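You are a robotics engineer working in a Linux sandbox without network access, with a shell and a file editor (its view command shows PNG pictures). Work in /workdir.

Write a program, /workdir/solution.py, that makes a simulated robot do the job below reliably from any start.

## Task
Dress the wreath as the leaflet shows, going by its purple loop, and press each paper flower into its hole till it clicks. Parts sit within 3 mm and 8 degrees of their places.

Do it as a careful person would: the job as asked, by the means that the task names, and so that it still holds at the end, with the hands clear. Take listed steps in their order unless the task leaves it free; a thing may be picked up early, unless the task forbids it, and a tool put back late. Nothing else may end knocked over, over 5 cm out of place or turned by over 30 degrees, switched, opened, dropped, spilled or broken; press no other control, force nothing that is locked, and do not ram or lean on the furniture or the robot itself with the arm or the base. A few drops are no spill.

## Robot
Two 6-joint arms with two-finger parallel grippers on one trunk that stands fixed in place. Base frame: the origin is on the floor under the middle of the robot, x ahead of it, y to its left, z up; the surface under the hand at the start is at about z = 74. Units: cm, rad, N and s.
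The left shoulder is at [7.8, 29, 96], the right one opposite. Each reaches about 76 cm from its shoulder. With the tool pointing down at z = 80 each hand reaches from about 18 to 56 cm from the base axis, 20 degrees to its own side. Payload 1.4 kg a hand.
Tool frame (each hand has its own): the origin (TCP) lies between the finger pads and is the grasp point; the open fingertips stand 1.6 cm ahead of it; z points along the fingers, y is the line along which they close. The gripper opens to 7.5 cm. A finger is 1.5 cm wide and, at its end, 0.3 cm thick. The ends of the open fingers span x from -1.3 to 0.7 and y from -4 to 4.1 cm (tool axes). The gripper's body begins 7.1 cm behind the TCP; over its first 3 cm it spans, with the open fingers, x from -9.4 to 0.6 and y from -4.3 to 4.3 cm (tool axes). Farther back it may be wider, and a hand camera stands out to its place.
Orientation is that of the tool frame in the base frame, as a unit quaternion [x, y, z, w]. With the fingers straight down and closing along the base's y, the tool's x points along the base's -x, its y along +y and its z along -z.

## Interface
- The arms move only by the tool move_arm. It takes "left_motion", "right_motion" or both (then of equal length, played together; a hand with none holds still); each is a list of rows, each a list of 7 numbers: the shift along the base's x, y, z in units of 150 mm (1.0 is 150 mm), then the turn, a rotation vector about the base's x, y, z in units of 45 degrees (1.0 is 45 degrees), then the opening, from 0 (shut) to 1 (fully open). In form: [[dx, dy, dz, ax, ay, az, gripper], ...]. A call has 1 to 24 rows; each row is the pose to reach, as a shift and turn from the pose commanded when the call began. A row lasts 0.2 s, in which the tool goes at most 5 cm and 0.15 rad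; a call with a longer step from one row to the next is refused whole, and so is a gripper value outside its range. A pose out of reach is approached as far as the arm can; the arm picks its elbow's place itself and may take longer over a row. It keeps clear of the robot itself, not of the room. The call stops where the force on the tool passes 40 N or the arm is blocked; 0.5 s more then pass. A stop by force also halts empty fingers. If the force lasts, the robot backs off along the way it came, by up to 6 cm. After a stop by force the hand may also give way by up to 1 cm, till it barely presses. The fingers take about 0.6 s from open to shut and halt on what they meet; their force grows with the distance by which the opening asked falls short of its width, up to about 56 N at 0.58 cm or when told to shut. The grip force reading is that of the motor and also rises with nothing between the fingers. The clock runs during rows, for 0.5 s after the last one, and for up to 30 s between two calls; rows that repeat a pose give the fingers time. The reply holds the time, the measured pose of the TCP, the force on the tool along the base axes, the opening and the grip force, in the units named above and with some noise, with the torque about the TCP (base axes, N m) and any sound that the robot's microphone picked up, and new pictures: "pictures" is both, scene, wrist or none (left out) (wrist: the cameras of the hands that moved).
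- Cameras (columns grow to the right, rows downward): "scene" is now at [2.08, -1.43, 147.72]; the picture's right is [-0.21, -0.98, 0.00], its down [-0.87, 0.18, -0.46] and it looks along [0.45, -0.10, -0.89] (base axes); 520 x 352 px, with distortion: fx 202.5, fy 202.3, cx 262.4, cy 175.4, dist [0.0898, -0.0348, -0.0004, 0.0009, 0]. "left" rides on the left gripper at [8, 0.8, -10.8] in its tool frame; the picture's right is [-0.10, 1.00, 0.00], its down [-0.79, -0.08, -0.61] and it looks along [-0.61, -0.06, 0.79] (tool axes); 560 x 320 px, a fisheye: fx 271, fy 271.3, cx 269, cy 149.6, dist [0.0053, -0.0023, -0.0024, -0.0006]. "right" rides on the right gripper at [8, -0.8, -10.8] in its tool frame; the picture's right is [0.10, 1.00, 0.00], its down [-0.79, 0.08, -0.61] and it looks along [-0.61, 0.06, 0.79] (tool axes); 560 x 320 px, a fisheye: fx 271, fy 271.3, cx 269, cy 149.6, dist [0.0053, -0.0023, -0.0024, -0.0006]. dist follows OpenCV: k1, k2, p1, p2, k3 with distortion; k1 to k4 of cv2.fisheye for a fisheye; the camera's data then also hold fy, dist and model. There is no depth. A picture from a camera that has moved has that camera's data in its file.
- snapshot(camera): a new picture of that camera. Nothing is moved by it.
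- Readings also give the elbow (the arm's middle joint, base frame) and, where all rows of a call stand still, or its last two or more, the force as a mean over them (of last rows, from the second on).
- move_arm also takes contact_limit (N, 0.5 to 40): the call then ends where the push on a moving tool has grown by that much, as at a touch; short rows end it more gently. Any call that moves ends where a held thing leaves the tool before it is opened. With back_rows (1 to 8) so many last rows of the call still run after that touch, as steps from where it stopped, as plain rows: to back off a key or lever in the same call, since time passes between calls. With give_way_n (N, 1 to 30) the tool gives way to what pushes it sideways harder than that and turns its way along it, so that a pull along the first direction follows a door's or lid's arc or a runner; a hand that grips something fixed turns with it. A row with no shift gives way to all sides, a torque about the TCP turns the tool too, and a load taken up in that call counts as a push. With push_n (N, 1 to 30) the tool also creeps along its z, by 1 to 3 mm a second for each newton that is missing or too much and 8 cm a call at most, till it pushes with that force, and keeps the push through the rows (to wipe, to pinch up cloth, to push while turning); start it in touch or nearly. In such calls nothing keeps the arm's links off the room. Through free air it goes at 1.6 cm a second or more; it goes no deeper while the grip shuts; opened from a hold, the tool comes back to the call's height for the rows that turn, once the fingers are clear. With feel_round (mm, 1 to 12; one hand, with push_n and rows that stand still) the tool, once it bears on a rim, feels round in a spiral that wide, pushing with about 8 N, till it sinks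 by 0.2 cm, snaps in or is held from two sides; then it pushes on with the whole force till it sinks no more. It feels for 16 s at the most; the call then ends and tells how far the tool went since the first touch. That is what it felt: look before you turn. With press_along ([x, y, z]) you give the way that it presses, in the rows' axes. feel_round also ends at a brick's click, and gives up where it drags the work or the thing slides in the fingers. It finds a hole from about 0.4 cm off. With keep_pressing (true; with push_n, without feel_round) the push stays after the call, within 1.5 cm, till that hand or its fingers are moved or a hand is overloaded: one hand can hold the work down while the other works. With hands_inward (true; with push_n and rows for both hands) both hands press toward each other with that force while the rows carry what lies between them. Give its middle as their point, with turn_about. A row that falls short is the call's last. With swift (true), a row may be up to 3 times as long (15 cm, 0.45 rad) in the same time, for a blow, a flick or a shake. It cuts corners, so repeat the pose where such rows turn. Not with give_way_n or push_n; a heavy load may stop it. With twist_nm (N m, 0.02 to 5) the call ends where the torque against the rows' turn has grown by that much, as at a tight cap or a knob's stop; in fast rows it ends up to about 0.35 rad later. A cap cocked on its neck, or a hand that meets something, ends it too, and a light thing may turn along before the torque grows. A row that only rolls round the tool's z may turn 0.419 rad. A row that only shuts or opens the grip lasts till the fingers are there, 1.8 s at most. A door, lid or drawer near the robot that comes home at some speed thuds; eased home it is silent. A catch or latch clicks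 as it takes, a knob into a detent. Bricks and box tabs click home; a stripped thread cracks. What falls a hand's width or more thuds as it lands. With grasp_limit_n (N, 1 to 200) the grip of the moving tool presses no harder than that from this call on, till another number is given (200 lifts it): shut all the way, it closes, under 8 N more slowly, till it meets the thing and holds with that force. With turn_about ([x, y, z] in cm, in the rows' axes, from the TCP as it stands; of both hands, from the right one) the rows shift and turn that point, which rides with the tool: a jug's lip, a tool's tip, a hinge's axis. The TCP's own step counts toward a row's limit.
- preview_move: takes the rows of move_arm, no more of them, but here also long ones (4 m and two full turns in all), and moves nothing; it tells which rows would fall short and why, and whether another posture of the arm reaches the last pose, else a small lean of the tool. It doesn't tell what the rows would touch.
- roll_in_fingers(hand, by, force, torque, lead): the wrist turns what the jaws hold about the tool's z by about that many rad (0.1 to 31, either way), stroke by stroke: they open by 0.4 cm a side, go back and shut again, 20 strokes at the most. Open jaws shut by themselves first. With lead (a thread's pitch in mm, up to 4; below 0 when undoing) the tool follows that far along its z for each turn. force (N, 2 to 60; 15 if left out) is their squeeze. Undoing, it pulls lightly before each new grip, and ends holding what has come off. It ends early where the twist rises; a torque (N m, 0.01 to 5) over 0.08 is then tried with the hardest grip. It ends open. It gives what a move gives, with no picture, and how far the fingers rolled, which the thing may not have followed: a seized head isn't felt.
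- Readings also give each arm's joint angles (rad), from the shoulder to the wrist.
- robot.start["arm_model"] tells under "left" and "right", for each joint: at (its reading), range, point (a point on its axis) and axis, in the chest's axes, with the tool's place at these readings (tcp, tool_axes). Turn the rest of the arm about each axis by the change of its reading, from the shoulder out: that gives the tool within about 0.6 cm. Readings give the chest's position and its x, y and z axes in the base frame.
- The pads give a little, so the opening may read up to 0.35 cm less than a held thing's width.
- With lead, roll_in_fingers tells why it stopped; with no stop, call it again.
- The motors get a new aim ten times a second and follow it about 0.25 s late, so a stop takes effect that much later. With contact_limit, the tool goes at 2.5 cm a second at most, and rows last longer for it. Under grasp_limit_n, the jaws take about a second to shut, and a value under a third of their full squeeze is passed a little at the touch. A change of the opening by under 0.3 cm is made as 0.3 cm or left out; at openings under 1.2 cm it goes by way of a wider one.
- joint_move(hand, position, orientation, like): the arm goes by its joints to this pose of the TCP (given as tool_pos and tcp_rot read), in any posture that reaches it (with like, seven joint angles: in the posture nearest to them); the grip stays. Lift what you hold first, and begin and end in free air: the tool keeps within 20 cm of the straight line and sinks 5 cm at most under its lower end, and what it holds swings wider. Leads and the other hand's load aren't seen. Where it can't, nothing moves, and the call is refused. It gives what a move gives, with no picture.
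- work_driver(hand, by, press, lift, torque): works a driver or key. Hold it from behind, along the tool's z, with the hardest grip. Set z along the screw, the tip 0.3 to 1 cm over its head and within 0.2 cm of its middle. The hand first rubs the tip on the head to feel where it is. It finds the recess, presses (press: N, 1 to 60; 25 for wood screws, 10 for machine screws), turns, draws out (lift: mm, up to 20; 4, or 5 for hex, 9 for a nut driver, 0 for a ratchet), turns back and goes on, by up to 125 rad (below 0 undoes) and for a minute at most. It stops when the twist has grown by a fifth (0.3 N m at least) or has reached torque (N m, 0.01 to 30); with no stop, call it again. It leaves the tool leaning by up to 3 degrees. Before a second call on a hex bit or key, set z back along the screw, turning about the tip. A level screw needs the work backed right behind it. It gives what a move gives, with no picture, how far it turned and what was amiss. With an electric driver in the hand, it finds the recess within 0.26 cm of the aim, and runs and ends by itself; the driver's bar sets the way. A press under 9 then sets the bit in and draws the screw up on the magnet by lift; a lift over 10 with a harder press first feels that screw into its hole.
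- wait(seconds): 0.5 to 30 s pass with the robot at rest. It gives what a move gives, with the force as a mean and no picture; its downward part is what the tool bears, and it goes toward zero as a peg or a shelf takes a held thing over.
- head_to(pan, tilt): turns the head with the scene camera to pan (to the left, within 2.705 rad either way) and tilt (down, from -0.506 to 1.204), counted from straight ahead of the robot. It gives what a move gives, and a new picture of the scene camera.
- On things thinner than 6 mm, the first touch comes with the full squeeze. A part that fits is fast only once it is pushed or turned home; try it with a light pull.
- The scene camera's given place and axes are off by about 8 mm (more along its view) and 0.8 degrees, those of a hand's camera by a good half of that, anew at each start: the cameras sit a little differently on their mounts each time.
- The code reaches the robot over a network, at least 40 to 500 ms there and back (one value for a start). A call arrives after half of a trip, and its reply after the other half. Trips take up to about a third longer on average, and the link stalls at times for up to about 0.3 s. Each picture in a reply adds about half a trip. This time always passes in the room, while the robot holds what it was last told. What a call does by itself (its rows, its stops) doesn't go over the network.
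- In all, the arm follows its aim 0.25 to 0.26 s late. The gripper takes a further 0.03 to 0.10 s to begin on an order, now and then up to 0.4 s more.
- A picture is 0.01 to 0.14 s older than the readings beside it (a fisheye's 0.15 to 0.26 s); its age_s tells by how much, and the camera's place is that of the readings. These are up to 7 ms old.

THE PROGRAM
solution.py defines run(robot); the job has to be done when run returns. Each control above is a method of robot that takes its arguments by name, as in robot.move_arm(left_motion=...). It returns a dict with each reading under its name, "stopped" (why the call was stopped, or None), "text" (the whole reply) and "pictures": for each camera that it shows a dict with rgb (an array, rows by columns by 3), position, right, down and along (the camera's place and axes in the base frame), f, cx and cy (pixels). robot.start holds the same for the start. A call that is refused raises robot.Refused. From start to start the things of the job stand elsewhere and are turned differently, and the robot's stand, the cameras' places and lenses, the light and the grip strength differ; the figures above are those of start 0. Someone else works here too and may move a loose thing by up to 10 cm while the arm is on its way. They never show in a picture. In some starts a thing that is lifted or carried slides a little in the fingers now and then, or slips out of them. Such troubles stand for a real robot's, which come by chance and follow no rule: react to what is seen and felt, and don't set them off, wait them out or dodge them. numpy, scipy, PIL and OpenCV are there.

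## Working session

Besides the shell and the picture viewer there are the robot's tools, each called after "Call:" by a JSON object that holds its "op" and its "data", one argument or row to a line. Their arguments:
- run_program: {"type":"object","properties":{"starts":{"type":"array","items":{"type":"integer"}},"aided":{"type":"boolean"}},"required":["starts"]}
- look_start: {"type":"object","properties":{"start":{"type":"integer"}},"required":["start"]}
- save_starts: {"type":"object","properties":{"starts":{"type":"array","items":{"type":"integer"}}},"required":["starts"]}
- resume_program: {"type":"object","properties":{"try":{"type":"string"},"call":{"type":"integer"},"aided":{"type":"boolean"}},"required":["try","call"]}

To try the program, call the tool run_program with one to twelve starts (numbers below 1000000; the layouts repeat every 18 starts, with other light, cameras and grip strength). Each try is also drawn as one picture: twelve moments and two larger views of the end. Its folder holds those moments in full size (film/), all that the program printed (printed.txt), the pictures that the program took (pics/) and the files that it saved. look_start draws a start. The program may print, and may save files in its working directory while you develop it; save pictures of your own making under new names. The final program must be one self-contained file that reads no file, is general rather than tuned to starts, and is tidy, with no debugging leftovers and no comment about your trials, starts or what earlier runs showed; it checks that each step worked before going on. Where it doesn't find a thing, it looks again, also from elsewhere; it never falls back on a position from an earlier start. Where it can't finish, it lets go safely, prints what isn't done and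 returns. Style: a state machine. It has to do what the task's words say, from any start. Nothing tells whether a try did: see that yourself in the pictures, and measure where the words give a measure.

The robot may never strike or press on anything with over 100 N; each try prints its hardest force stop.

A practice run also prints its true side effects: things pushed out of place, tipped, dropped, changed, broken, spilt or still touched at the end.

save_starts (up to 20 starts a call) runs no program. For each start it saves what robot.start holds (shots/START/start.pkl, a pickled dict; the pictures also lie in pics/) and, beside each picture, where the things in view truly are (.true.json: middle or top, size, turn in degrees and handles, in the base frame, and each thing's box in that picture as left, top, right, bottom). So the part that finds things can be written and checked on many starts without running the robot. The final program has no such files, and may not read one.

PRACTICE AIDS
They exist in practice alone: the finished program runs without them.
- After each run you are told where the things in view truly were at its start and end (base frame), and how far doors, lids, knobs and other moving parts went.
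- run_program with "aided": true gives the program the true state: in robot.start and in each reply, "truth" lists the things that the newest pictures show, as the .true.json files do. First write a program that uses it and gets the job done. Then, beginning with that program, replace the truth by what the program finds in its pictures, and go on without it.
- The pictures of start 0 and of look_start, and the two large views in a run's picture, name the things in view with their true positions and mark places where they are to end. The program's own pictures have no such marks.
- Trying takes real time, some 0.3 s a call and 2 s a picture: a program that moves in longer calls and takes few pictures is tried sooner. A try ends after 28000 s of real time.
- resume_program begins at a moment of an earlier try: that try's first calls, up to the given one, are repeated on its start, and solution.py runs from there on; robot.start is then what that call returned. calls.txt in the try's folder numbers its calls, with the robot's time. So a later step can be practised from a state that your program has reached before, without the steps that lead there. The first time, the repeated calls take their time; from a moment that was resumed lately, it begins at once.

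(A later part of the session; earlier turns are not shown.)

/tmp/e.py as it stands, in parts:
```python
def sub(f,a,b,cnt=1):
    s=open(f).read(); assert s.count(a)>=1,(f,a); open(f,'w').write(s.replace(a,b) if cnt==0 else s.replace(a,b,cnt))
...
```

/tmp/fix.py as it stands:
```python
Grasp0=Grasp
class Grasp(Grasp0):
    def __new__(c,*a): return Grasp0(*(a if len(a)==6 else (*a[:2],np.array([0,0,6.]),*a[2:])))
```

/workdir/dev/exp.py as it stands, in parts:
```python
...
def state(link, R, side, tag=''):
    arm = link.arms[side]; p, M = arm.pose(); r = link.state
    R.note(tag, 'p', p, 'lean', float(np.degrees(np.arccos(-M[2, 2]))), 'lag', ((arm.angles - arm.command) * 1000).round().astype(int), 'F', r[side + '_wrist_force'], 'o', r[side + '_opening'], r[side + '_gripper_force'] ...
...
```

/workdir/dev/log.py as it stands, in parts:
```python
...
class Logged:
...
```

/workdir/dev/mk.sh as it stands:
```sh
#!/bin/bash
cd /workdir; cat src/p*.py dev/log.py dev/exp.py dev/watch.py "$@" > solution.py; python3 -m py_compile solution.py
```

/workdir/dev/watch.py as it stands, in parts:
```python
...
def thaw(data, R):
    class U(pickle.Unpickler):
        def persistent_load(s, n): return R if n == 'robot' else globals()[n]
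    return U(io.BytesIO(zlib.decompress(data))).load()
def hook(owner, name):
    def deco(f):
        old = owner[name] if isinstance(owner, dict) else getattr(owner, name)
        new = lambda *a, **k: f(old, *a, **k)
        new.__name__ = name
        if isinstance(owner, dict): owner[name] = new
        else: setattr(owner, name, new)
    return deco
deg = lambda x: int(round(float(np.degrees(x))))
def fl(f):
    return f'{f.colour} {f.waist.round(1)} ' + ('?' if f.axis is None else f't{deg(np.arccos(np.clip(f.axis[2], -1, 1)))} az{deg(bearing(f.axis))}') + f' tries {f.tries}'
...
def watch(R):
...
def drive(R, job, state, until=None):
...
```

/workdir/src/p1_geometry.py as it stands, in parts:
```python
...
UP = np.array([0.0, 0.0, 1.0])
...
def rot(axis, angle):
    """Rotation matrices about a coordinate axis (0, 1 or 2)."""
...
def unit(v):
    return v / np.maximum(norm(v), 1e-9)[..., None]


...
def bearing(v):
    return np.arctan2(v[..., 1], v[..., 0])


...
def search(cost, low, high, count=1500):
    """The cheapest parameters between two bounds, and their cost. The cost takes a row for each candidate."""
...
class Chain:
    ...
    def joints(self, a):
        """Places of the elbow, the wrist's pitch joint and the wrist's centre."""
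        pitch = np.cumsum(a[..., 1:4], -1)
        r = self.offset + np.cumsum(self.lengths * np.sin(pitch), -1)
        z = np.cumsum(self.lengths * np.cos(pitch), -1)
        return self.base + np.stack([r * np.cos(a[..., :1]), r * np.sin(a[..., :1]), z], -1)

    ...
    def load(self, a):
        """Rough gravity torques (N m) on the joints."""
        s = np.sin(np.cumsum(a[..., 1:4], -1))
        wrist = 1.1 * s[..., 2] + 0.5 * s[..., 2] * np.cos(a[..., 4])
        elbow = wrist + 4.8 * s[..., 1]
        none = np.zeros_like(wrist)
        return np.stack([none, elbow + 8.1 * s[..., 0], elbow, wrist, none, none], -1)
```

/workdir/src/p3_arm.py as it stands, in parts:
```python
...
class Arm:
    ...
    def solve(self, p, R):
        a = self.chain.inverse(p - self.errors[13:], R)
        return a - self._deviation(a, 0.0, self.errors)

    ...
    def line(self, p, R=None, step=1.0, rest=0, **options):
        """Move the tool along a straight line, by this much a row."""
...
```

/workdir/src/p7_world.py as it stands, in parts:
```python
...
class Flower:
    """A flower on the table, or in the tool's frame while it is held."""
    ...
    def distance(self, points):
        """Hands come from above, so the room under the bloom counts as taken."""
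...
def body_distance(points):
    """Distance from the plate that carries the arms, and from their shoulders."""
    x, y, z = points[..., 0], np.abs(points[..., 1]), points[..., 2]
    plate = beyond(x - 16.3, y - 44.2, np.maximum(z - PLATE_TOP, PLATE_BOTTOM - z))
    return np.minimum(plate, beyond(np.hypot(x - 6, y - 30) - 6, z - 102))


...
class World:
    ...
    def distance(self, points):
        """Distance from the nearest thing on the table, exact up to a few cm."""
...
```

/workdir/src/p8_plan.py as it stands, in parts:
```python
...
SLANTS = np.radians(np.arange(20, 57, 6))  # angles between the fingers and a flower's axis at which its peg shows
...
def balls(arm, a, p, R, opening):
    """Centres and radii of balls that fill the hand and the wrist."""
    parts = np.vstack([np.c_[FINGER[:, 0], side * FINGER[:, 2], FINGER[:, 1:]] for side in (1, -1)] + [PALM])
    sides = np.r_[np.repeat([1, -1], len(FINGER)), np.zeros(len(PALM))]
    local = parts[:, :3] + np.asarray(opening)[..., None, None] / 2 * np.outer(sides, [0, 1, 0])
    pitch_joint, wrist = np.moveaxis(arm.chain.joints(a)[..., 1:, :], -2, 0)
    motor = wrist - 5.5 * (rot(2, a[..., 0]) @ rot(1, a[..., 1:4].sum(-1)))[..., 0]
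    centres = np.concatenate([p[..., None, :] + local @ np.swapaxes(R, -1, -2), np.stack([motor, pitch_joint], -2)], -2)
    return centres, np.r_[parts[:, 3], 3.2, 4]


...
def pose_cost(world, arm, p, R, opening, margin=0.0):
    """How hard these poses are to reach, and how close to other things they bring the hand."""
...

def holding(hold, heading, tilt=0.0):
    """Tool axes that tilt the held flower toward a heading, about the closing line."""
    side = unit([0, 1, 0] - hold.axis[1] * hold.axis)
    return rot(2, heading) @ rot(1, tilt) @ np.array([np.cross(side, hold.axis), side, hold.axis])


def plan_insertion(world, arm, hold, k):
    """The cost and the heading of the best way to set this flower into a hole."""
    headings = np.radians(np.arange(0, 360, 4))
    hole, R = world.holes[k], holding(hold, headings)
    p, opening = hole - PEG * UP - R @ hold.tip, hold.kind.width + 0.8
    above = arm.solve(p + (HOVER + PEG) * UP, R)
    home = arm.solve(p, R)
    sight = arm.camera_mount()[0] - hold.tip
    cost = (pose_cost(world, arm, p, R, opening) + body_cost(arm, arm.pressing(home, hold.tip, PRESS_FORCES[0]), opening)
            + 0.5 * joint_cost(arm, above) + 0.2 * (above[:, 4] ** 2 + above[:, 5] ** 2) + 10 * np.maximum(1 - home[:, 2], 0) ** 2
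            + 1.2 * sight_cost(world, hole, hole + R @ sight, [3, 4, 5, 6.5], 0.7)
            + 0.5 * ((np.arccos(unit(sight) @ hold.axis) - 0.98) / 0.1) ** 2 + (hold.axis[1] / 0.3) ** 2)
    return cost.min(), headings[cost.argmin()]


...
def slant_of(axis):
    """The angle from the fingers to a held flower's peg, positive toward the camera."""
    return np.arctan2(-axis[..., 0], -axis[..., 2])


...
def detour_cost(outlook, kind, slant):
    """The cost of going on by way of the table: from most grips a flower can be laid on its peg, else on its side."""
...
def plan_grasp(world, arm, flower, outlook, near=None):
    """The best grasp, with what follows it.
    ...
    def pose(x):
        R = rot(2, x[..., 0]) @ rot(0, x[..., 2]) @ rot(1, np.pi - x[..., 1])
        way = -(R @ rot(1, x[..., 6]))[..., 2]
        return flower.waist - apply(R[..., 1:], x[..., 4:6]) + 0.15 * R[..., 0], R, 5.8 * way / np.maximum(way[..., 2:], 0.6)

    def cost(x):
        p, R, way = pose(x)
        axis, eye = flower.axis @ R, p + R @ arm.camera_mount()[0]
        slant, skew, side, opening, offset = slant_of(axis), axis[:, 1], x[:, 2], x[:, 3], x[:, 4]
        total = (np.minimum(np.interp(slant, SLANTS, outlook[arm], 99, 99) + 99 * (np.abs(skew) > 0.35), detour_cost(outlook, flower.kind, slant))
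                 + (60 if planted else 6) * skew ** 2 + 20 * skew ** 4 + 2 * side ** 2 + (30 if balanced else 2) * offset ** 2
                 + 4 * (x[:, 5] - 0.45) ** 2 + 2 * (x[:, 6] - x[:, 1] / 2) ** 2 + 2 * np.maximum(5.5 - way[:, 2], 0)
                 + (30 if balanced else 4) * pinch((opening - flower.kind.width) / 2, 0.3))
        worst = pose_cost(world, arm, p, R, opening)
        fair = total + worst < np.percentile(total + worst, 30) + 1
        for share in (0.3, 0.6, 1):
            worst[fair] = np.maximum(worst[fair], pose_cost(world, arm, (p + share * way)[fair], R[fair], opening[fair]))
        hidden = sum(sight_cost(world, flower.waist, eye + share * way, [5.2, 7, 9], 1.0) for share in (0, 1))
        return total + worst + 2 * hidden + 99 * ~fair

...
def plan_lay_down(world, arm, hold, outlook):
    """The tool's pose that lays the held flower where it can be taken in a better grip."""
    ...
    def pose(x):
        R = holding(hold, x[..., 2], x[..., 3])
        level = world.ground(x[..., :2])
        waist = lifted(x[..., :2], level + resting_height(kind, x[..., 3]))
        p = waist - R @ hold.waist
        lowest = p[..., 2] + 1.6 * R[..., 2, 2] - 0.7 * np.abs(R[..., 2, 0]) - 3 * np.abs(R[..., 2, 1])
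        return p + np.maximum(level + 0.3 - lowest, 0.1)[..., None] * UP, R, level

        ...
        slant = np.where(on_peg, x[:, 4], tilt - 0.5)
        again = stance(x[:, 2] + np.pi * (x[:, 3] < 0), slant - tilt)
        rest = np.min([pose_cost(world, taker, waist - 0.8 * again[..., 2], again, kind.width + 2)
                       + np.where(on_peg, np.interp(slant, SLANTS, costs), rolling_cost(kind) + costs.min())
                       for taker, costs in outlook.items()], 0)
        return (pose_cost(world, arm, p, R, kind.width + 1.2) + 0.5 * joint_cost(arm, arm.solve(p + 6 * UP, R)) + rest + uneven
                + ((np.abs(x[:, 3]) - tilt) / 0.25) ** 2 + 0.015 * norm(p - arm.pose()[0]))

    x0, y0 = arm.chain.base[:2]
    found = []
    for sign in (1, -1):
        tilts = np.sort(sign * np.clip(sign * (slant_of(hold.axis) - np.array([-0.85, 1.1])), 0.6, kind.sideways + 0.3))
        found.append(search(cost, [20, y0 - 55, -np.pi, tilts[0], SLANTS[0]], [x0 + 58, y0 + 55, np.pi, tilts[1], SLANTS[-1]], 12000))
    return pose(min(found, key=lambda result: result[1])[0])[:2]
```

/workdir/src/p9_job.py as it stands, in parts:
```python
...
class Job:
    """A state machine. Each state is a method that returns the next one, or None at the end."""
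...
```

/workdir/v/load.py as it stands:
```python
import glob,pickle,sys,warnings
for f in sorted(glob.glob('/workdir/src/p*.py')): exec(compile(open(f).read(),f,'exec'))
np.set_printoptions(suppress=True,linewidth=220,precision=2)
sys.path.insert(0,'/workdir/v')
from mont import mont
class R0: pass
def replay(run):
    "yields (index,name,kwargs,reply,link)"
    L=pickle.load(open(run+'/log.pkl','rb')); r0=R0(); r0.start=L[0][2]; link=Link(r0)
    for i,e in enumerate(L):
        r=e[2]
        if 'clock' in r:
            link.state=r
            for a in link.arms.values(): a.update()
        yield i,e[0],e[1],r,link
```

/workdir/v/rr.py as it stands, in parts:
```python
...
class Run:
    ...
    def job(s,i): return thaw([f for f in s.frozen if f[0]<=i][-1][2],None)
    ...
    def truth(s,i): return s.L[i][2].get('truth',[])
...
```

```bash
cd /workdir; cat > v/x4.py <<'EOF'
exec(open('/workdir/v/rr.py').read())
r=Run('028_start16933'); j=r.job(1000)
for i,s in ((941,'left'),(958,'left'),(974,'left'),(977,'left'),(1001,'right'),(1002,'right'),(1004,'right'),(1005,'right'),(1007,'right'),(1009,'right')):
    arm=j.link.arms[s]; a=r.meta[i][s][0]; p,M=arm.pose(a); c,rad=balls(arm,a,p,M,5.); g=j.world.distance(c)-rad; b=body_distance(c)-rad
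    print(i,s,a,'tcp',p,'joints',arm.chain.joints(a).round(1).tolist(),'\n     gap',g.min().round(2),g.argmin(),c[g.argmin()],'body',b.min().round(2),b.argmin(),c[b.argmin()],'motor',c[-2],g[-2:],r.L[i][2][s+'_wrist_force'])
print(j.world.boards,j.world.ring, arm.chain.limits)
EOF
python3 v/x4.py; for r in 022_start49 027_start85; do grep -E 'red \[(1[5-9])\.' runs/$r/notes.txt | grep -E 'TAKE|PLAN|CARRY' | cut -c1-120;  grep -A12 -E 'TAKE.*red \[(1[5-9])\.' runs/$r/notes.txt | grep -E 'grasp|descend|hold'| cut -c1-190; done
```

```text
941 left [-0.96  1.25  0.75  1.55  0.73 -0.29] tcp [18.58 -8.29 78.32] joints [[21.5, 7.8, 104.4], [34.6, -10.9, 93.8], [32.9, -8.5, 87.0]] 
     gap 0.12 1 [18.46 -6.37 75.95] body 0.31 18 [ 16.52 -10.5   78.94] motor [ 35.84 -12.65  84.84] [ 7.64 15.82] [6.5, 0.1, 9.0]
958 left [-0.89  0.91  1.36  0.96  0.8  -1.03] tcp [19.27 -8.79 80.23] joints [[20.4, 12.3, 112.2], [32.6, -2.7, 96.0], [32.2, -2.2, 88.6]] 
     gap 0.55 44 [28.22 -2.43 77.95] body 0.88 0 [17.25 -6.9  78.87] motor [35.65 -6.48 88.19] [10.99 18.02] [7.7, 6.1, 21.1]
974 left [-0.93  1.02  1.23  1.    0.85 -0.43] tcp [18.01 -8.59 77.84] joints [[20.5, 10.3, 109.9], [32.2, -5.4, 94.1], [31.7, -4.8, 86.7]] 
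     gap -0.81 3 [18.61 -7.18 75.29] body 0.16 20 [ 16.74 -10.72  79.34] motor [34.98 -9.21 86.15] [ 8.95 16.1 ] [6.9, -0.1, 9.4]
977 left [-0.92  1.01  1.25  0.97  0.84 -0.45] tcp [18.38 -8.49 77.74] joints [[20.6, 10.6, 110.2], [32.3, -5.0, 94.1], [31.9, -4.4, 86.8]] 
     gap -0.8 1 [18.14 -7.15 75.01] body 0.55 18 [ 16.67 -10.85  78.74] motor [35.23 -8.82 86.29] [ 9.09 16.15] [8.5, 2.3, 11.5]
1001 right [ 0.61  0.85  1.37  1.6  -0.37  1.07] tcp [22.77 -6.57 82.38] joints [[23.9, -17.4, 113.4], [40.3, -5.8, 98.2], [36.5, -8.5, 92.4]] 
     gap 2.09 44 [33.86 -7.61 81.15] body 4.01 18 [20.51 -8.62 82.85] motor [40.03 -6.01 88.93] [11.73 20.16] [6.0, 5.2, -3.0]
1002 right [ 0.66  0.88  1.61  1.32 -0.41  1.13] tcp [18.56 -7.59 77.13] joints [[23.6, -16.4, 112.9], [35.8, -7.0, 93.0], [32.2, -9.7, 87.1]] 
     gap 0.51 1 [18.84 -5.74 74.71] body 0.8 22 [17.19 -9.61 78.67] motor [35.65 -7.08 83.73] [ 1.58 14.96] [5.0, 0.8, 4.5]
1004 right [ 0.63  0.85  1.37  1.57 -0.39  1.1 ] tcp [22.63 -5.87 81.96] joints [[23.7, -17.2, 113.4], [39.9, -5.4, 98.0], [36.2, -8.1, 92.1]] 
     gap 1.61 44 [33.71 -7.08 80.88] body 3.83 18 [20.33 -7.88 82.39] motor [39.77 -5.48 88.81] [11.61 20.03] [-0.8, -0.2, -3.9]
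1005 right [ 0.67  0.87  1.62  1.29 -0.42  1.14] tcp [18.47 -7.18 76.91] joints [[23.4, -16.3, 113.1], [35.4, -6.8, 93.1], [31.9, -9.5, 87.1]] 
     gap 0.32 1 [18.8  -5.3  74.52] body 0.91 22 [17.06 -9.21 78.4 ] motor [35.42 -6.78 83.85] [ 1.57 15.08] [4.4, 0.1, 5.7]
1007 right [ 0.67  0.87  1.62  1.29 -0.42  1.14] tcp [18.47 -7.15 76.92] joints [[23.4, -16.3, 113.1], [35.4, -6.8, 93.1], [31.9, -9.5, 87.1]] 
     gap 0.33 1 [18.79 -5.27 74.53] body 0.89 22 [17.05 -9.17 78.41] motor [35.42 -6.78 83.85] [ 1.57 15.08] [1.5, -1.9, 5.7]
1009 right [ 0.62  0.81  1.37  1.6  -0.39  1.1 ] tcp [23.01 -5.93 83.47] joints [[23.2, -17.7, 114.2], [40.1, -5.8, 99.7], [36.5, -8.3, 93.8]] 
     gap 2.64 44 [34.09 -7.22 82.48] body 4.19 18 [20.69 -7.93 83.86] motor [40.1  -5.76 90.51] [13.31 20.96] [-1.3, 0.7, -3.7]
[array([33.97, 34.57, -0.17]), array([ 36.99, -21.25,   0.  ])] [40.    7.06 -0.05] [[-2.58  3.02]
 [-1.54  2.06]
 [ 0.15  2.81]
 [-1.3   1.78]
 [-1.54  1.54]
 [-2.06  2.06]]
799: PLAN clock 1592.0 left red [17.6 -9.  76. ] t63 az72 tries 0.25 hole 14 cpu 359
802: PLAN clock 1602.7 left red [17.6 -9.  76. ] t63 az72 tries 1.25 hole 14 cpu 364
809: PLAN clock 1624.1 left red [17.4 -8.9 76.1] t63 az85 tries 1.5 hole 14 cpu 372
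809: TAKE clock 1624.1 left red [17.4 -8.9 76.1] t63 az85 tries 1.5 hole 14 cpu 375
826: PLAN clock 1663.8 left red [17.6 -9.  76. ] t63 az82 tries 2.75 hole 14 cpu 385
826: TAKE clock 1663.8 left red [17.6 -9.  76. ] t63 az82 tries 2.75 hole 14 cpu 388
843: PLAN clock 1707.9 left red [17.5 -8.9 76.1] t63 az82 tries 4.0 hole 14 cpu 402
843: TAKE clock 1707.9 left red [17.5 -8.9 76.1] t63 az82 tries 4.0 hole 14 cpu 405
860: PLAN clock 1753.2 left red [17.4 -9.  76. ] t63 az81 tries 5.25 hole 14 cpu 419
860: TAKE clock 1753.2 left red [17.4 -9.  76. ] t63 az81 tries 5.25 hole 14 cpu 422
989: PLAN clock 2030.5 left red [17.5 -8.9 76.1] t63 az86 tries 6.5 hole 14 cpu 497
989: TAKE clock 2030.5 left red [17.5 -8.9 76.1] t63 az86 tries 6.5 hole 14 cpu 500
1006: PLAN clock 2073.8 left red [17.5 -9.  76.1] t63 az86 tries 7.75 hole 14 cpu 513
1014: PLAN clock 2093.8 right red [17.7 -7.7 75.9] t63 az87 tries 8.0 hole 14 cpu 518
1014: TAKE clock 2093.8 right red [17.7 -7.7 75.9] t63 az87 tries 8.0 hole 14 cpu 520
1030: PLAN clock 2128.9 left red [17.4 -9.  76. ] t63 az83 tries 9.25 hole 14 cpu 527
1030: TAKE clock 2128.9 left red [17.4 -9.  76. ] t63 az83 tries 9.25 hole 14 cpu 530
1053: PLAN clock 2188.1 left red [17.5 -9.  76.1] t63 az84 tries 10.5 hole 14 cpu 546
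1053: TAKE clock 2188.1 left red [17.5 -9.  76.1] t63 az84 tries 10.5 hole 14 cpu 549
1070: PLAN clock 2233.4 left red [17.4 -9.  76.1] t63 az88 tries 11.75 hole 14 cpu 561
1070: TAKE clock 2233.4 left red [17.4 -9.  76.1] t63 az88 tries 11.75 hole 14 cpu 564
812:    grasp left cost 16.51 head/lean/side [-18, -34, -33] [4.59 0.12 1.03] slant -48 skew 29 gap 0.2 1
826:    grasp left cost 18.27 head/lean/side [-20, -38, -26] [ 4.7  -0.08  0.84] slant -50 skew 36 gap 0.22 1
826:    grasp right cost 18.1 head/lean/side [-28, -38, -26] [ 4.53 -0.11  0.98] slant -59 skew 34 gap 0.35 1
829:    grasp left cost 17.93 head/lean/side [-28, -34, -34] [4.7  0.03 1.15] slant -52 skew 26 gap 0.18 1
843:    grasp left cost 19.77 head/lean/side [-2, -38, -21] [6.24 0.56 1.01] slant -31 skew 42 gap 0.23 41
843:    grasp right cost 18.56 head/lean/side [-23, -39, -25] [4.62 0.03 0.98] slant -55 skew 36 gap 0.43 1
846:    grasp left cost 20.43 head/lean/side [-2, -38, -21] [6.25 0.44 1.2 ] slant -29 skew 42 gap 0.21 41
863:    grasp left cost 21.35 head/lean/side [19, -37, -16] [5.88 0.38 1.15] slant -5 skew 39 gap 0.36 41
992:    grasp left cost 23.11 head/lean/side [-26, -26, -39] [ 4.38 -0.11  1.12] slant -47 skew 21 gap 0.06 1
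1006:    grasp left cost 23.26 head/lean/side [-11, -42, -20] [5.56 0.15 1.09] slant -50 skew 42 gap 0.66 1
1006:    grasp right cost 20.73 head/lean/side [-21, -40, -27] [ 4.37 -0.06  0.86] slant -58 skew 33 gap 0.37 1
1017:    grasp right cost 19.5 head/lean/side [-28, -36, -26] [4.51 0.05 0.93] slant -61 skew 32 gap 0.21 1
1030:    grasp left cost 23.45 head/lean/side [-11, -43, -22] [4.96 0.25 1.  ] slant -47 skew 40 gap 0.51 9
1030:    grasp right cost 22.24 head/lean/side [3, -34, -26] [5.09 0.15 0.96] slant -23 skew 37 gap 0.23 41
1033:    grasp left cost 24.36 head/lean/side [-10, -42, -18] [4.94 0.18 0.95] slant -41 skew 45 gap 0.56 1
1056:    grasp left cost 25.35 head/lean/side [8, -37, -17] [6.49 0.41 1.16] slant -17 skew 43 gap 0.36 41
1073:    grasp left cost 24.19 head/lean/side [-41, -26, -40] [ 4.35 -0.02  1.24] slant -52 skew 18 gap 0.15 1
843: PLAN clock 1902.6 left red [17.4 -8.9 76.2] t63 az86 tries 0.25 hole 14 cpu 391
843: TAKE clock 1902.6 left red [17.4 -8.9 76.2] t63 az86 tries 0.25 hole 14 cpu 398
855: CARRY clock 1942.8 left red [17.4 -8.9 76.1] t63 az84 tries 0.25 hole 14 cpu 406
846:    grasp left cost 16.29 head/lean/side [-25, -32, -34] [ 4.54  0.02  1.02 -0.16] slant -51 skew 26 gap 0.17 1
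856:    hold waist [-0.24  0.    1.42] slant -50 skew 27 tip [-2.69 -1.65  3.48] -> waist [-0.22 -0.    1.42] slant -50 skew 29 tip [-2.62 -1.76  3.45] o 3.48 tilt 66 [21.3 -8.1 82.1] truth 
```

```bash
cd /workdir; cat > v/x5.py <<'EOF'
import glob,re,sys
for d in sorted(glob.glob('/workdir/runs/02[5-9]_start*')+glob.glob('/workdir/runs/03*_start*'),key=lambda d:int(d.split('start')[1])%18):
    if len(sys.argv)>1 and not any(a in d for a in sys.argv[1:]): continue
    try: N=open(d+'/notes.txt').read().split('\n')
    except: continue
    if not any('END seated 1' in l for l in N): continue
    out=[];cur=None
    for i,l in enumerate(N):
        m=re.match(r'(\d+): TAKE clock \S+ (\w+) (\w+) \[(.*?)\] t(\d+) az(-?\d+) tries (\S+)',l)
        if m:
            nxt=next(x for x in N[i+1:] if re.match(r'\d+: [A-Z]{3}',x)); g=[x for x in N[i-2:i] if 'grasp '+m[2] in x]
            c=float(re.search(r'cost (\S+)',g[0])[1]) if g else -1
            if 'CARRY' not in nxt or c>14: out.append(f"{m[1]}{m[2][0]} {m[3][:3]}({','.join(str(round(float(x))) for x in m[4].split()[:2])})t{m[5]} c{c:.0f}{'+' if 'CARRY' in nxt else '-'}")
    print(d.split('/')[-1][:3],int(d.split('start')[1])%18,d.split('start')[1],' | '.join(out))
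EOF
python3 v/x5.py | cut -c1-330
```

```text
027 0 72 630r whi(19,-42)t63 c12-
027 1 73 
028 2 1820 813r whi(58,-34)t101 c10-
027 3 75 68l yel(45,49)t180 c15+ | 246l yel(51,24)t180 c15+ | 390r red(24,-21)t180 c16- | 406r red(24,-21)t180 c17+
028 4 42214 
028 5 6791 232l yel(60,23)t0 c2- | 259l yel(66,21)t180 c15+
027 6 78 126l yel(50,22)t0 c2-
028 7 73807 68r yel(41,-40)t0 c2- | 470r whi(31,-48)t63 c5-
027 8 80 729r whi(54,-41)t63 c7-
028 9 1287 171l yel(49,20)t0 c9- | 196l yel(49,20)t0 c9- | 221l yel(49,20)t0 c10- | 784r red(63,10)t63 c11-
027 9 81 170r blu(55,-38)t0 c1- | 322l yel(49,20)t0 c5- | 344l yel(49,20)t0 c6- | 665r pin(52,-61)t56 c4- | 854r red(63,10)t63 c8-
027 10 82 379r pin(59,-40)t0 c2-
028 11 146225 119r yel(57,-38)t0 c6- | 142r yel(57,-38)t0 c7- | 898r blu(54,-30)t0 c1-
027 11 83 730r pin(72,-26)t0 c4- | 743r pin(73,-26)t56 c6- | 756r pin(72,-27)t0 c4- | 907r red(69,-19)t63 c5-
028 12 948 785l whi(62,32)t63 c4-
028 13 16933 655l red(18,-9)t63 c17- | 678l red(17,-9)t63 c22- | 695l red(17,-9)t63 c22- | 712l red(17,-9)t63 c26- | 936l red(17,-9)t63 c27- | 953l red(17,-9)t63 c29- | 969l red(17,-9)t63 c30- | 997r red(18,-8)t63 c22+
027 13 85 843l red(17,-9)t63 c17+
027 14 86 341l yel(47,17)t0 c4- | 366l yel(48,11)t144 c14+ | 560l whi(28,15)t180 c16+
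028 15 20013 249l yel(67,15)t180 c15+
027 15 87 70r yel(46,-27)t0 c2- | 322l yel(67,15)t180 c14+ | 897l whi(69,10)t63 c5-
027 16 88 224l yel(69,14)t0 c6- | 270r yel(35,10)t52 c2-
028 16 221794 481r pin(55,-24)t180 c16+
028 17 120005 
```

```bash
cd /workdir; cat > v/x4.py <<'EOF'
exec(open('/workdir/v/rr.py').read())
r=Run('028_start16933'); j=r.job(1000)
for i,s in ((941,'left'),(958,'left'),(974,'left'),(977,'left'),(1001,'right'),(1002,'right'),(1005,'right')):
    arm=j.link.arms[s]; a=r.meta[i][s][0]; p,M=arm.pose(a); c,rad=balls(arm,a,p,M,5.); g=j.world.distance(c)-rad; b=body_distance(c)-rad
    print(i,s,'gap',g[36:].round(1),'\n    body',b[36:].round(1))
print(c[36:].round(1))
for i in (990,1000,1003,1006,1010,1018):
    T=r.truth(i); print(i,[(t['name'][:5],t['centre'],t.get('yaw')) for t in T if 'head' not in t['name']][:6])
print([(t['name'][:5],t['centre']) for t in r.truth(1018) if 'head' in t['name']])
EOF
python3 v/x4.py; ls runs/028_start16933/film; grep -E 'SURVEY|ERRORS' runs/028_start16933/notes.txt | head -5 | cut -c1-100; ls dev; cat dev/e10.py
```

```text
941 left gap [ 8.8  5.6  4.5  4.8  4.7  2.6  2.   2.4  0.7  3.4  8.8 13.  15.9 15.   7.6 15.8] 
    body [ 4.9  5.9  6.9  7.4  8.4  9.5  9.8 10.9 12.3  8.6 13.2  7.6  5.   4.9 16.3 15.5]
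958 left gap [10.   9.   7.2  7.1  5.2  3.6  4.   1.9  0.6  6.2 10.5 15.5 18.7 18.1 11.  18. ] 
    body [ 7.   5.8  4.7  9.9  8.8  7.7 12.8 11.6 10.6  8.4 12.4  7.2  6.5  5.7 16.2 14.5]
974 left gap [ 8.8  4.7  4.   6.   4.7  2.2  3.6  3.   0.6  2.5  8.6 11.8 14.1 12.8  8.9 16.1] 
    body [ 4.3  4.9  5.6  7.2  7.8  8.6 10.  10.7 11.8  7.7 11.9  5.8  2.2  1.8 15.5 13.3]
977 left gap [ 8.8  4.9  3.8  6.1  4.7  1.9  3.7  3.   0.6  2.2  8.6 11.7 14.  12.7  9.1 16.1] 
    body [ 4.6  5.2  5.8  7.6  8.2  8.9 10.5 11.1 12.1  8.  12.1  6.   2.2  1.9 15.7 13.4]
1001 right gap [13.3 11.5  9.8 11.2  9.5  3.5  9.2  5.9  2.1  9.7 14.2 17.6 20.1 19.2 11.7 20.2] 
    body [ 8.4  9.7 11.1 10.9 12.3 13.7 13.4 14.8 16.2 12.2 17.1 12.3 10.3 10.2 20.6 22.4]
1002 right gap [ 5.7  4.9  3.9  4.4  4.3  2.3  1.9  2.3  0.5  3.6  9.  12.4 14.8 13.9  1.6 15. ] 
    body [ 4.1  5.5  7.   6.6  8.   9.6  9.  10.6 12.4  8.  12.3  6.9  3.7  3.9 16.1 16.3]
1005 right gap [ 5.4  4.7  3.7  4.4  4.1  2.1  1.7  2.2  0.5  3.5  9.  12.3 14.7 13.8  1.6 15.1] 
    body [ 3.8  5.3  6.8  6.4  7.9  9.5  8.9 10.5 12.3  7.8 12.   6.6  3.4  3.6 15.9 16. ]
[[ 21.5  -9.9  83.2]
 [ 23.   -6.9  81.5]
 [ 24.5  -3.8  79.8]
 [ 24.1 -12.3  81.2]
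 [ 25.6  -9.2  79.5]
 [ 27.1  -6.2  77.8]
 [ 26.6 -14.6  79.3]
 [ 28.1 -11.5  77.6]
 [ 29.6  -8.5  75.9]
 [ 28.6  -8.8  82.9]
 [ 32.3  -8.4  87. ]
 [ 24.2  -4.1  87.6]
 [ 20.3  -1.9  90.4]
 [ 21.1  -0.3  89.5]
 [ 35.4  -6.8  83.9]
 [ 35.4  -6.8  93.1]]
990 [('leafy', [40.9, 7.0, 75.2], -91.0)]
1000 [('leafy', [40.9, 7.0, 75.2], -91.0)]
1003 [('leafy', [40.9, 7.0, 75.2], -91.0)]
1006 [('leafy', [40.9, 7.1, 75.2], -91.0)]
1010 [('leafy', [40.9, 7.1, 75.2], -91.0)]
1018 [('leafy', [40.9, 7.1, 75.2], -91.0)]
[('peony', [36.8, 17.3, 77.0]), ('rose ', [45.1, -2.5, 76.8]), ('chrys', [32.5, -0.9, 76.7]), ('hydra', [48.8, 13.1, 77.1]), ('rose ', [33.1, -21.7, 77.4]), ('rose ', [45.5, 16.2, 76.8]), ('peony', [29.1, 7.2, 77.0]), ('chrys', [41.3, 17.7, 76.7]), ('rose ', [32.9, 15.2, 76.8]), ('hydra', [36.3, -3.2, 77.1]), ('rose ', [29.9, 2.8, 76.8]), ('chrys', [30.1, 11.6, 76.7]), ('peony', [48.5, 0.4, 77.0]), ('rose ', [40.8, -3.8, 76.8]), ('chrys', [50.4, 4.5, 76.7])]
00_0s.png
01_147s.png
02_365s.png
03_703s.png
04_1067s.png
05_1364s.png
06_1441s.png
07_1739s.png
08_2071s.png
09_2324s.png
10_2503s.png
11_2602s.png
61: SURVEY clock 106.2 left  hole None cpu 18
86: SURVEY clock 190.2 right yellow [ 32.9 -21.2  78. ] t52 az108 tries 0.5 hole 5 cpu 45
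136: SURVEY clock 298.4 right yellow [ 33.1 -20.9  77.9] t52 az97 tries 0.75 hole 5 cpu 71
184: SURVEY clock 405.2 right blue [ 47.7 -25.6  78.2] t0 az180 tries 0.25 hole 4 cpu 93
236: SURVEY clock 515.1 left red [21.5 45.7 75.8] t63 az102 tries 0.25 hole 3 cpu 116
base0.py
base1.py
e1.py
e10.py
e11.py
e12.py
e13.py
e14.py
e15.py
e16.py
e2.py
e3.py
e4.py
e5.py
e6.py
e7.py
e8.py
e9.py
exp.py
kin0.py
log.py
mk.sh
variants.txt
vis0.py
watch.py
def run(robot):
    R = Logged(robot); watch(R); job = Job(R)
    drive(R, job, job.prepare, lambda j, n: n == 'survey' and j.link.state['clock'] > 600)
```

```bash
cd /workdir; cp -r src /tmp/src_028; cat v/k2.py; cat dev/e16.py; python3 - <<'EOF'
exec(open('/tmp/e.py').read())
f='/workdir/src/p8_plan.py'
sub(f,"np.r_[parts[:, 3], 3.2, 4]","np.r_[parts[:, 3], 4.8, 4]")
sub(f,'''def holding(hold, heading, tilt=0.0):
    """Tool axes that tilt the held flower toward a heading, about the closing line."""
    side = unit([0, 1, 0] - hold.axis[1] * hold.axis)
    return rot(2, heading) @ rot(1, tilt) @ np.array''','''def holding(hold, heading, tilt=0.0, spin=0.0):
    """Tool axes that spin the held flower about itself and tilt it toward a heading; without spin, about the closing line."""
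    side = unit([0, 1, 0] - hold.axis[1] * hold.axis)
    return rot(2, heading) @ rot(1, tilt) @ rot(2, spin) @ np.array''')
sub(f,"+ (hold.axis[1] / 0.3) ** 2)","+ (hold.axis[1] / 0.3) ** 2 + (hold.axis[1] / 0.5) ** 8)")
sub(f,'''        total = (np.minimum(np.interp''','''        crosswise = (60 if planted else 6) * skew ** 2 + 20 * skew ** 4
        lengthwise = 5 + 40 * (R[..., 1] @ np.cross(flower.axis, UP)) ** 2 + 99 * (abs(flower.axis[2]) > 0.7)
        total = (np.minimum(np.interp''')
sub(f,"+ (60 if planted else 6) * skew ** 2 + 20 * skew ** 4 + 2 * side","+ np.minimum(crosswise, lengthwise) + 2 * side")
sub(f,"R = holding(hold, x[..., 2], x[..., 3])","R = holding(hold, x[..., 2], x[..., 3], x[..., 5])")
sub(f,'''    x0, y0 = arm.chain.base[:2]
''','''    (x0, y0), spin = arm.chain.base[:2], 2.2 * abs(hold.axis[1])
''')
sub(f,'''        found.append(search(cost, [20, y0 - 55, -np.pi, tilts[0], SLANTS[0]], [x0 + 58, y0 + 55, np.pi, tilts[1], SLANTS[-1]], 12000))''','''        found.append(search(cost, [20, y0 - 55, -np.pi, tilts[0], SLANTS[0], -spin],
                            [x0 + 58, y0 + 55, np.pi, tilts[1], SLANTS[-1], spin], 12000))''')
EOF
cat > v/x6.py <<'EOF'
exec(open('/workdir/v/rr.py').read())
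fr=pickle.load(open('/workdir/runs/028_start16933/frozen.pkl','rb'))
for call in (655,936,997):
    j=thaw([f for f in fr if f[0]==call and f[1]=='take'][0][2],None); w=j.world; f=j.flower
    print(call,fl(f),len(w.seated))
    for arm in j.arms:
        arm.failures=[]
        g=plan_grasp(w,arm,f,j.outlook); a=arm.solve(g.p,g.R); c,r=balls(arm,a,g.p,g.R,g.opening); gap=w.distance(c)-r; b=body_distance(c)-r; ax=f.axis@g.R
        print('  ',arm.side,round(g.cost,1),[deg(x) for x in g.numbers[:3]],g.numbers[3:],'slant',deg(slant_of(ax)),'skew',deg(np.arcsin(ax[1])),'gap',gap.min().round(2),gap.argmin(),'body',b.min().round(2),b.argmin(),a,'detour',detour_cost(j.outlook,f.kind,slant_of(ax)).round(1))
        h=Flower(f.colour,(f.waist-g.p)@g.R*[1,0,1],ax); arm.angles=arm.solve(g.p+g.way,g.R); w.flowers.remove(f)
        p,R=plan_lay_down(w,arm,h,j.outlook); w.flowers.append(f); print('      lay',p+R@h.waist,'tilt',deg(np.arccos((R@h.axis)[2])),'az',deg(bearing(R@h.axis)),'lean',deg(np.arccos(-R[2,2])),'side',deg(np.arcsin(R[2,1])),'cost',pose_cost(w,arm,p[None],R[None],4.5))
EOF
python3 v/x6.py
```

```text
exec(open('/workdir/v/rr.py').read())
name,i=sys.argv[1],int(sys.argv[2])
fr=pickle.load(open(f'/workdir/runs/{name}/frozen.pkl','rb')); j=thaw([f for f in fr if f[0]<=i][-1][2],None)
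for arm in j.arms: arm.failures=[]
print(fl(j.flower))
for arm in j.arms:
      for _ in range(3):
        f=j.flower; g=plan_grasp(j.world,arm,f,j.outlook); ax=f.axis@g.R; q=arm.solve(g.p,g.R); c,r=balls(arm,q,g.p,g.R,g.opening); gap=j.world.distance(c)-r
        c,r=balls(arm,q,*arm.chain.forward(q),g.opening); bg=body_distance(c)-r
        print(arm.side,round(g.cost,1),[deg(x) for x in g.numbers[:3]],g.numbers[3:],'slant',deg(slant_of(ax)),'skew',deg(np.arcsin(ax[1])),'gap',gap.min().round(2),gap.argmin(),'body',bg.min().round(2),bg.argmin(),'q',np.degrees(q).round())
def run(robot):
    R = Logged(robot); watch(R); job = Job(R); forced = set()
    @hook(Job, 'press')
    def _(old, s):
        n = len(s.world.seated)
        if n in (1, 8) and n not in forced and not s.clicked() and s.threaded():
            forced.add(n); return s.push_home
        return old(s)
    drive(R, job, job.prepare, lambda j, n: n == 'survey' and j.link.state['clock'] > 2800)
655 red [17.5 -9.  76.1] t63 az86 tries 1.5 10
   left 14.9 [-6, -38, -7] [ 7.43 -0.01  0.53 -0.1 ] slant -41 skew 56 gap 0.13 44 body 1.38 25 [-1.01  1.21  0.82  1.47  0.56 -0.75] detour 7.2
      lay [32.17 30.69 78.2 ] tilt 60 az 86 lean 21 side -1 cost [0.19]
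   right 14.6 [-7, -43, 1] [ 6.76  0.18  0.79 -0.22] slant -48 skew 63 gap 0.4 44 body 1.76 25 [ 0.6   0.85  1.72  1.15 -0.54  0.57] detour 6.8
      lay [ 28.52 -20.49  78.12] tilt 61 az 47 lean 21 side 6 cost [0.16]
936 red [16.9 -9.1 76. ] t63 az100 tries 6.5 14
   left 19.6 [2, -43, -3] [ 5.74  0.59  0.66 -0.25] slant -57 skew 59 gap 0.03 44 body 1.68 25 [-0.99  1.24  0.83  1.47  0.64 -0.86] detour 9.8
      lay [34.17 30.35 78.13] tilt 65 az 84 lean 19 side 1 cost [0.17]
   right 21.2 [-3, -42, 3] [6.24 0.48 0.77 0.02] slant -67 skew 63 gap 0.35 42 body 1.65 25 [ 0.62  0.84  1.75  1.13 -0.53  0.5 ] detour 9.7
      lay [ 29.27 -20.47  78.11] tilt 64 az 52 lean 33 side 5 cost [0.18]
997 red [17.5 -7.7 75.8] t63 az91 tries 10.5 14
   left 18.6 [-5, -37, -2] [ 7.22  0.24  0.32 -0.16] slant -50 skew 61 gap -0.02 44 body 1.72 25 [-1.01  1.21  0.84  1.48  0.51 -0.79] detour 10.1
      lay [ 33.24 -19.29  79.3 ] tilt 65 az 51 lean 49 side 30 cost [0.23]
   right 19.1 [-6, -38, 5] [ 7.09 -0.02  0.88 -0.  ] slant -54 skew 67 gap 0.03 44 body 2.03 25 [ 0.64  0.78  1.77  1.04 -0.55  0.58] detour 10.0
      lay [ 31.49 -19.49  78.13] tilt 65 az 52 lean 27 side 5 cost [0.13]
```

```bash
cd /workdir; cat > dev/e17.py <<'EOF'
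def run(robot):
    R = Logged(robot); watch(R); job = Job(R); once = []
    @hook(World, 'note_blooms')
    def _(old, s, v):
        old(s, v)
        if not once:
            once.append(1); job.order = [14] + [k for k in job.order if k != 14]
            for f in s.flowers:
                if f.colour == 'red' and f.waist[0] > 19.5: f.tries = 50
    drive(R, job, job.prepare, lambda j, n: n == 'survey' and (j.link.state['clock'] > 520 or j.world.seated))
EOF
dev/mk.sh dev/e17.py
```

```text
(no output)
```

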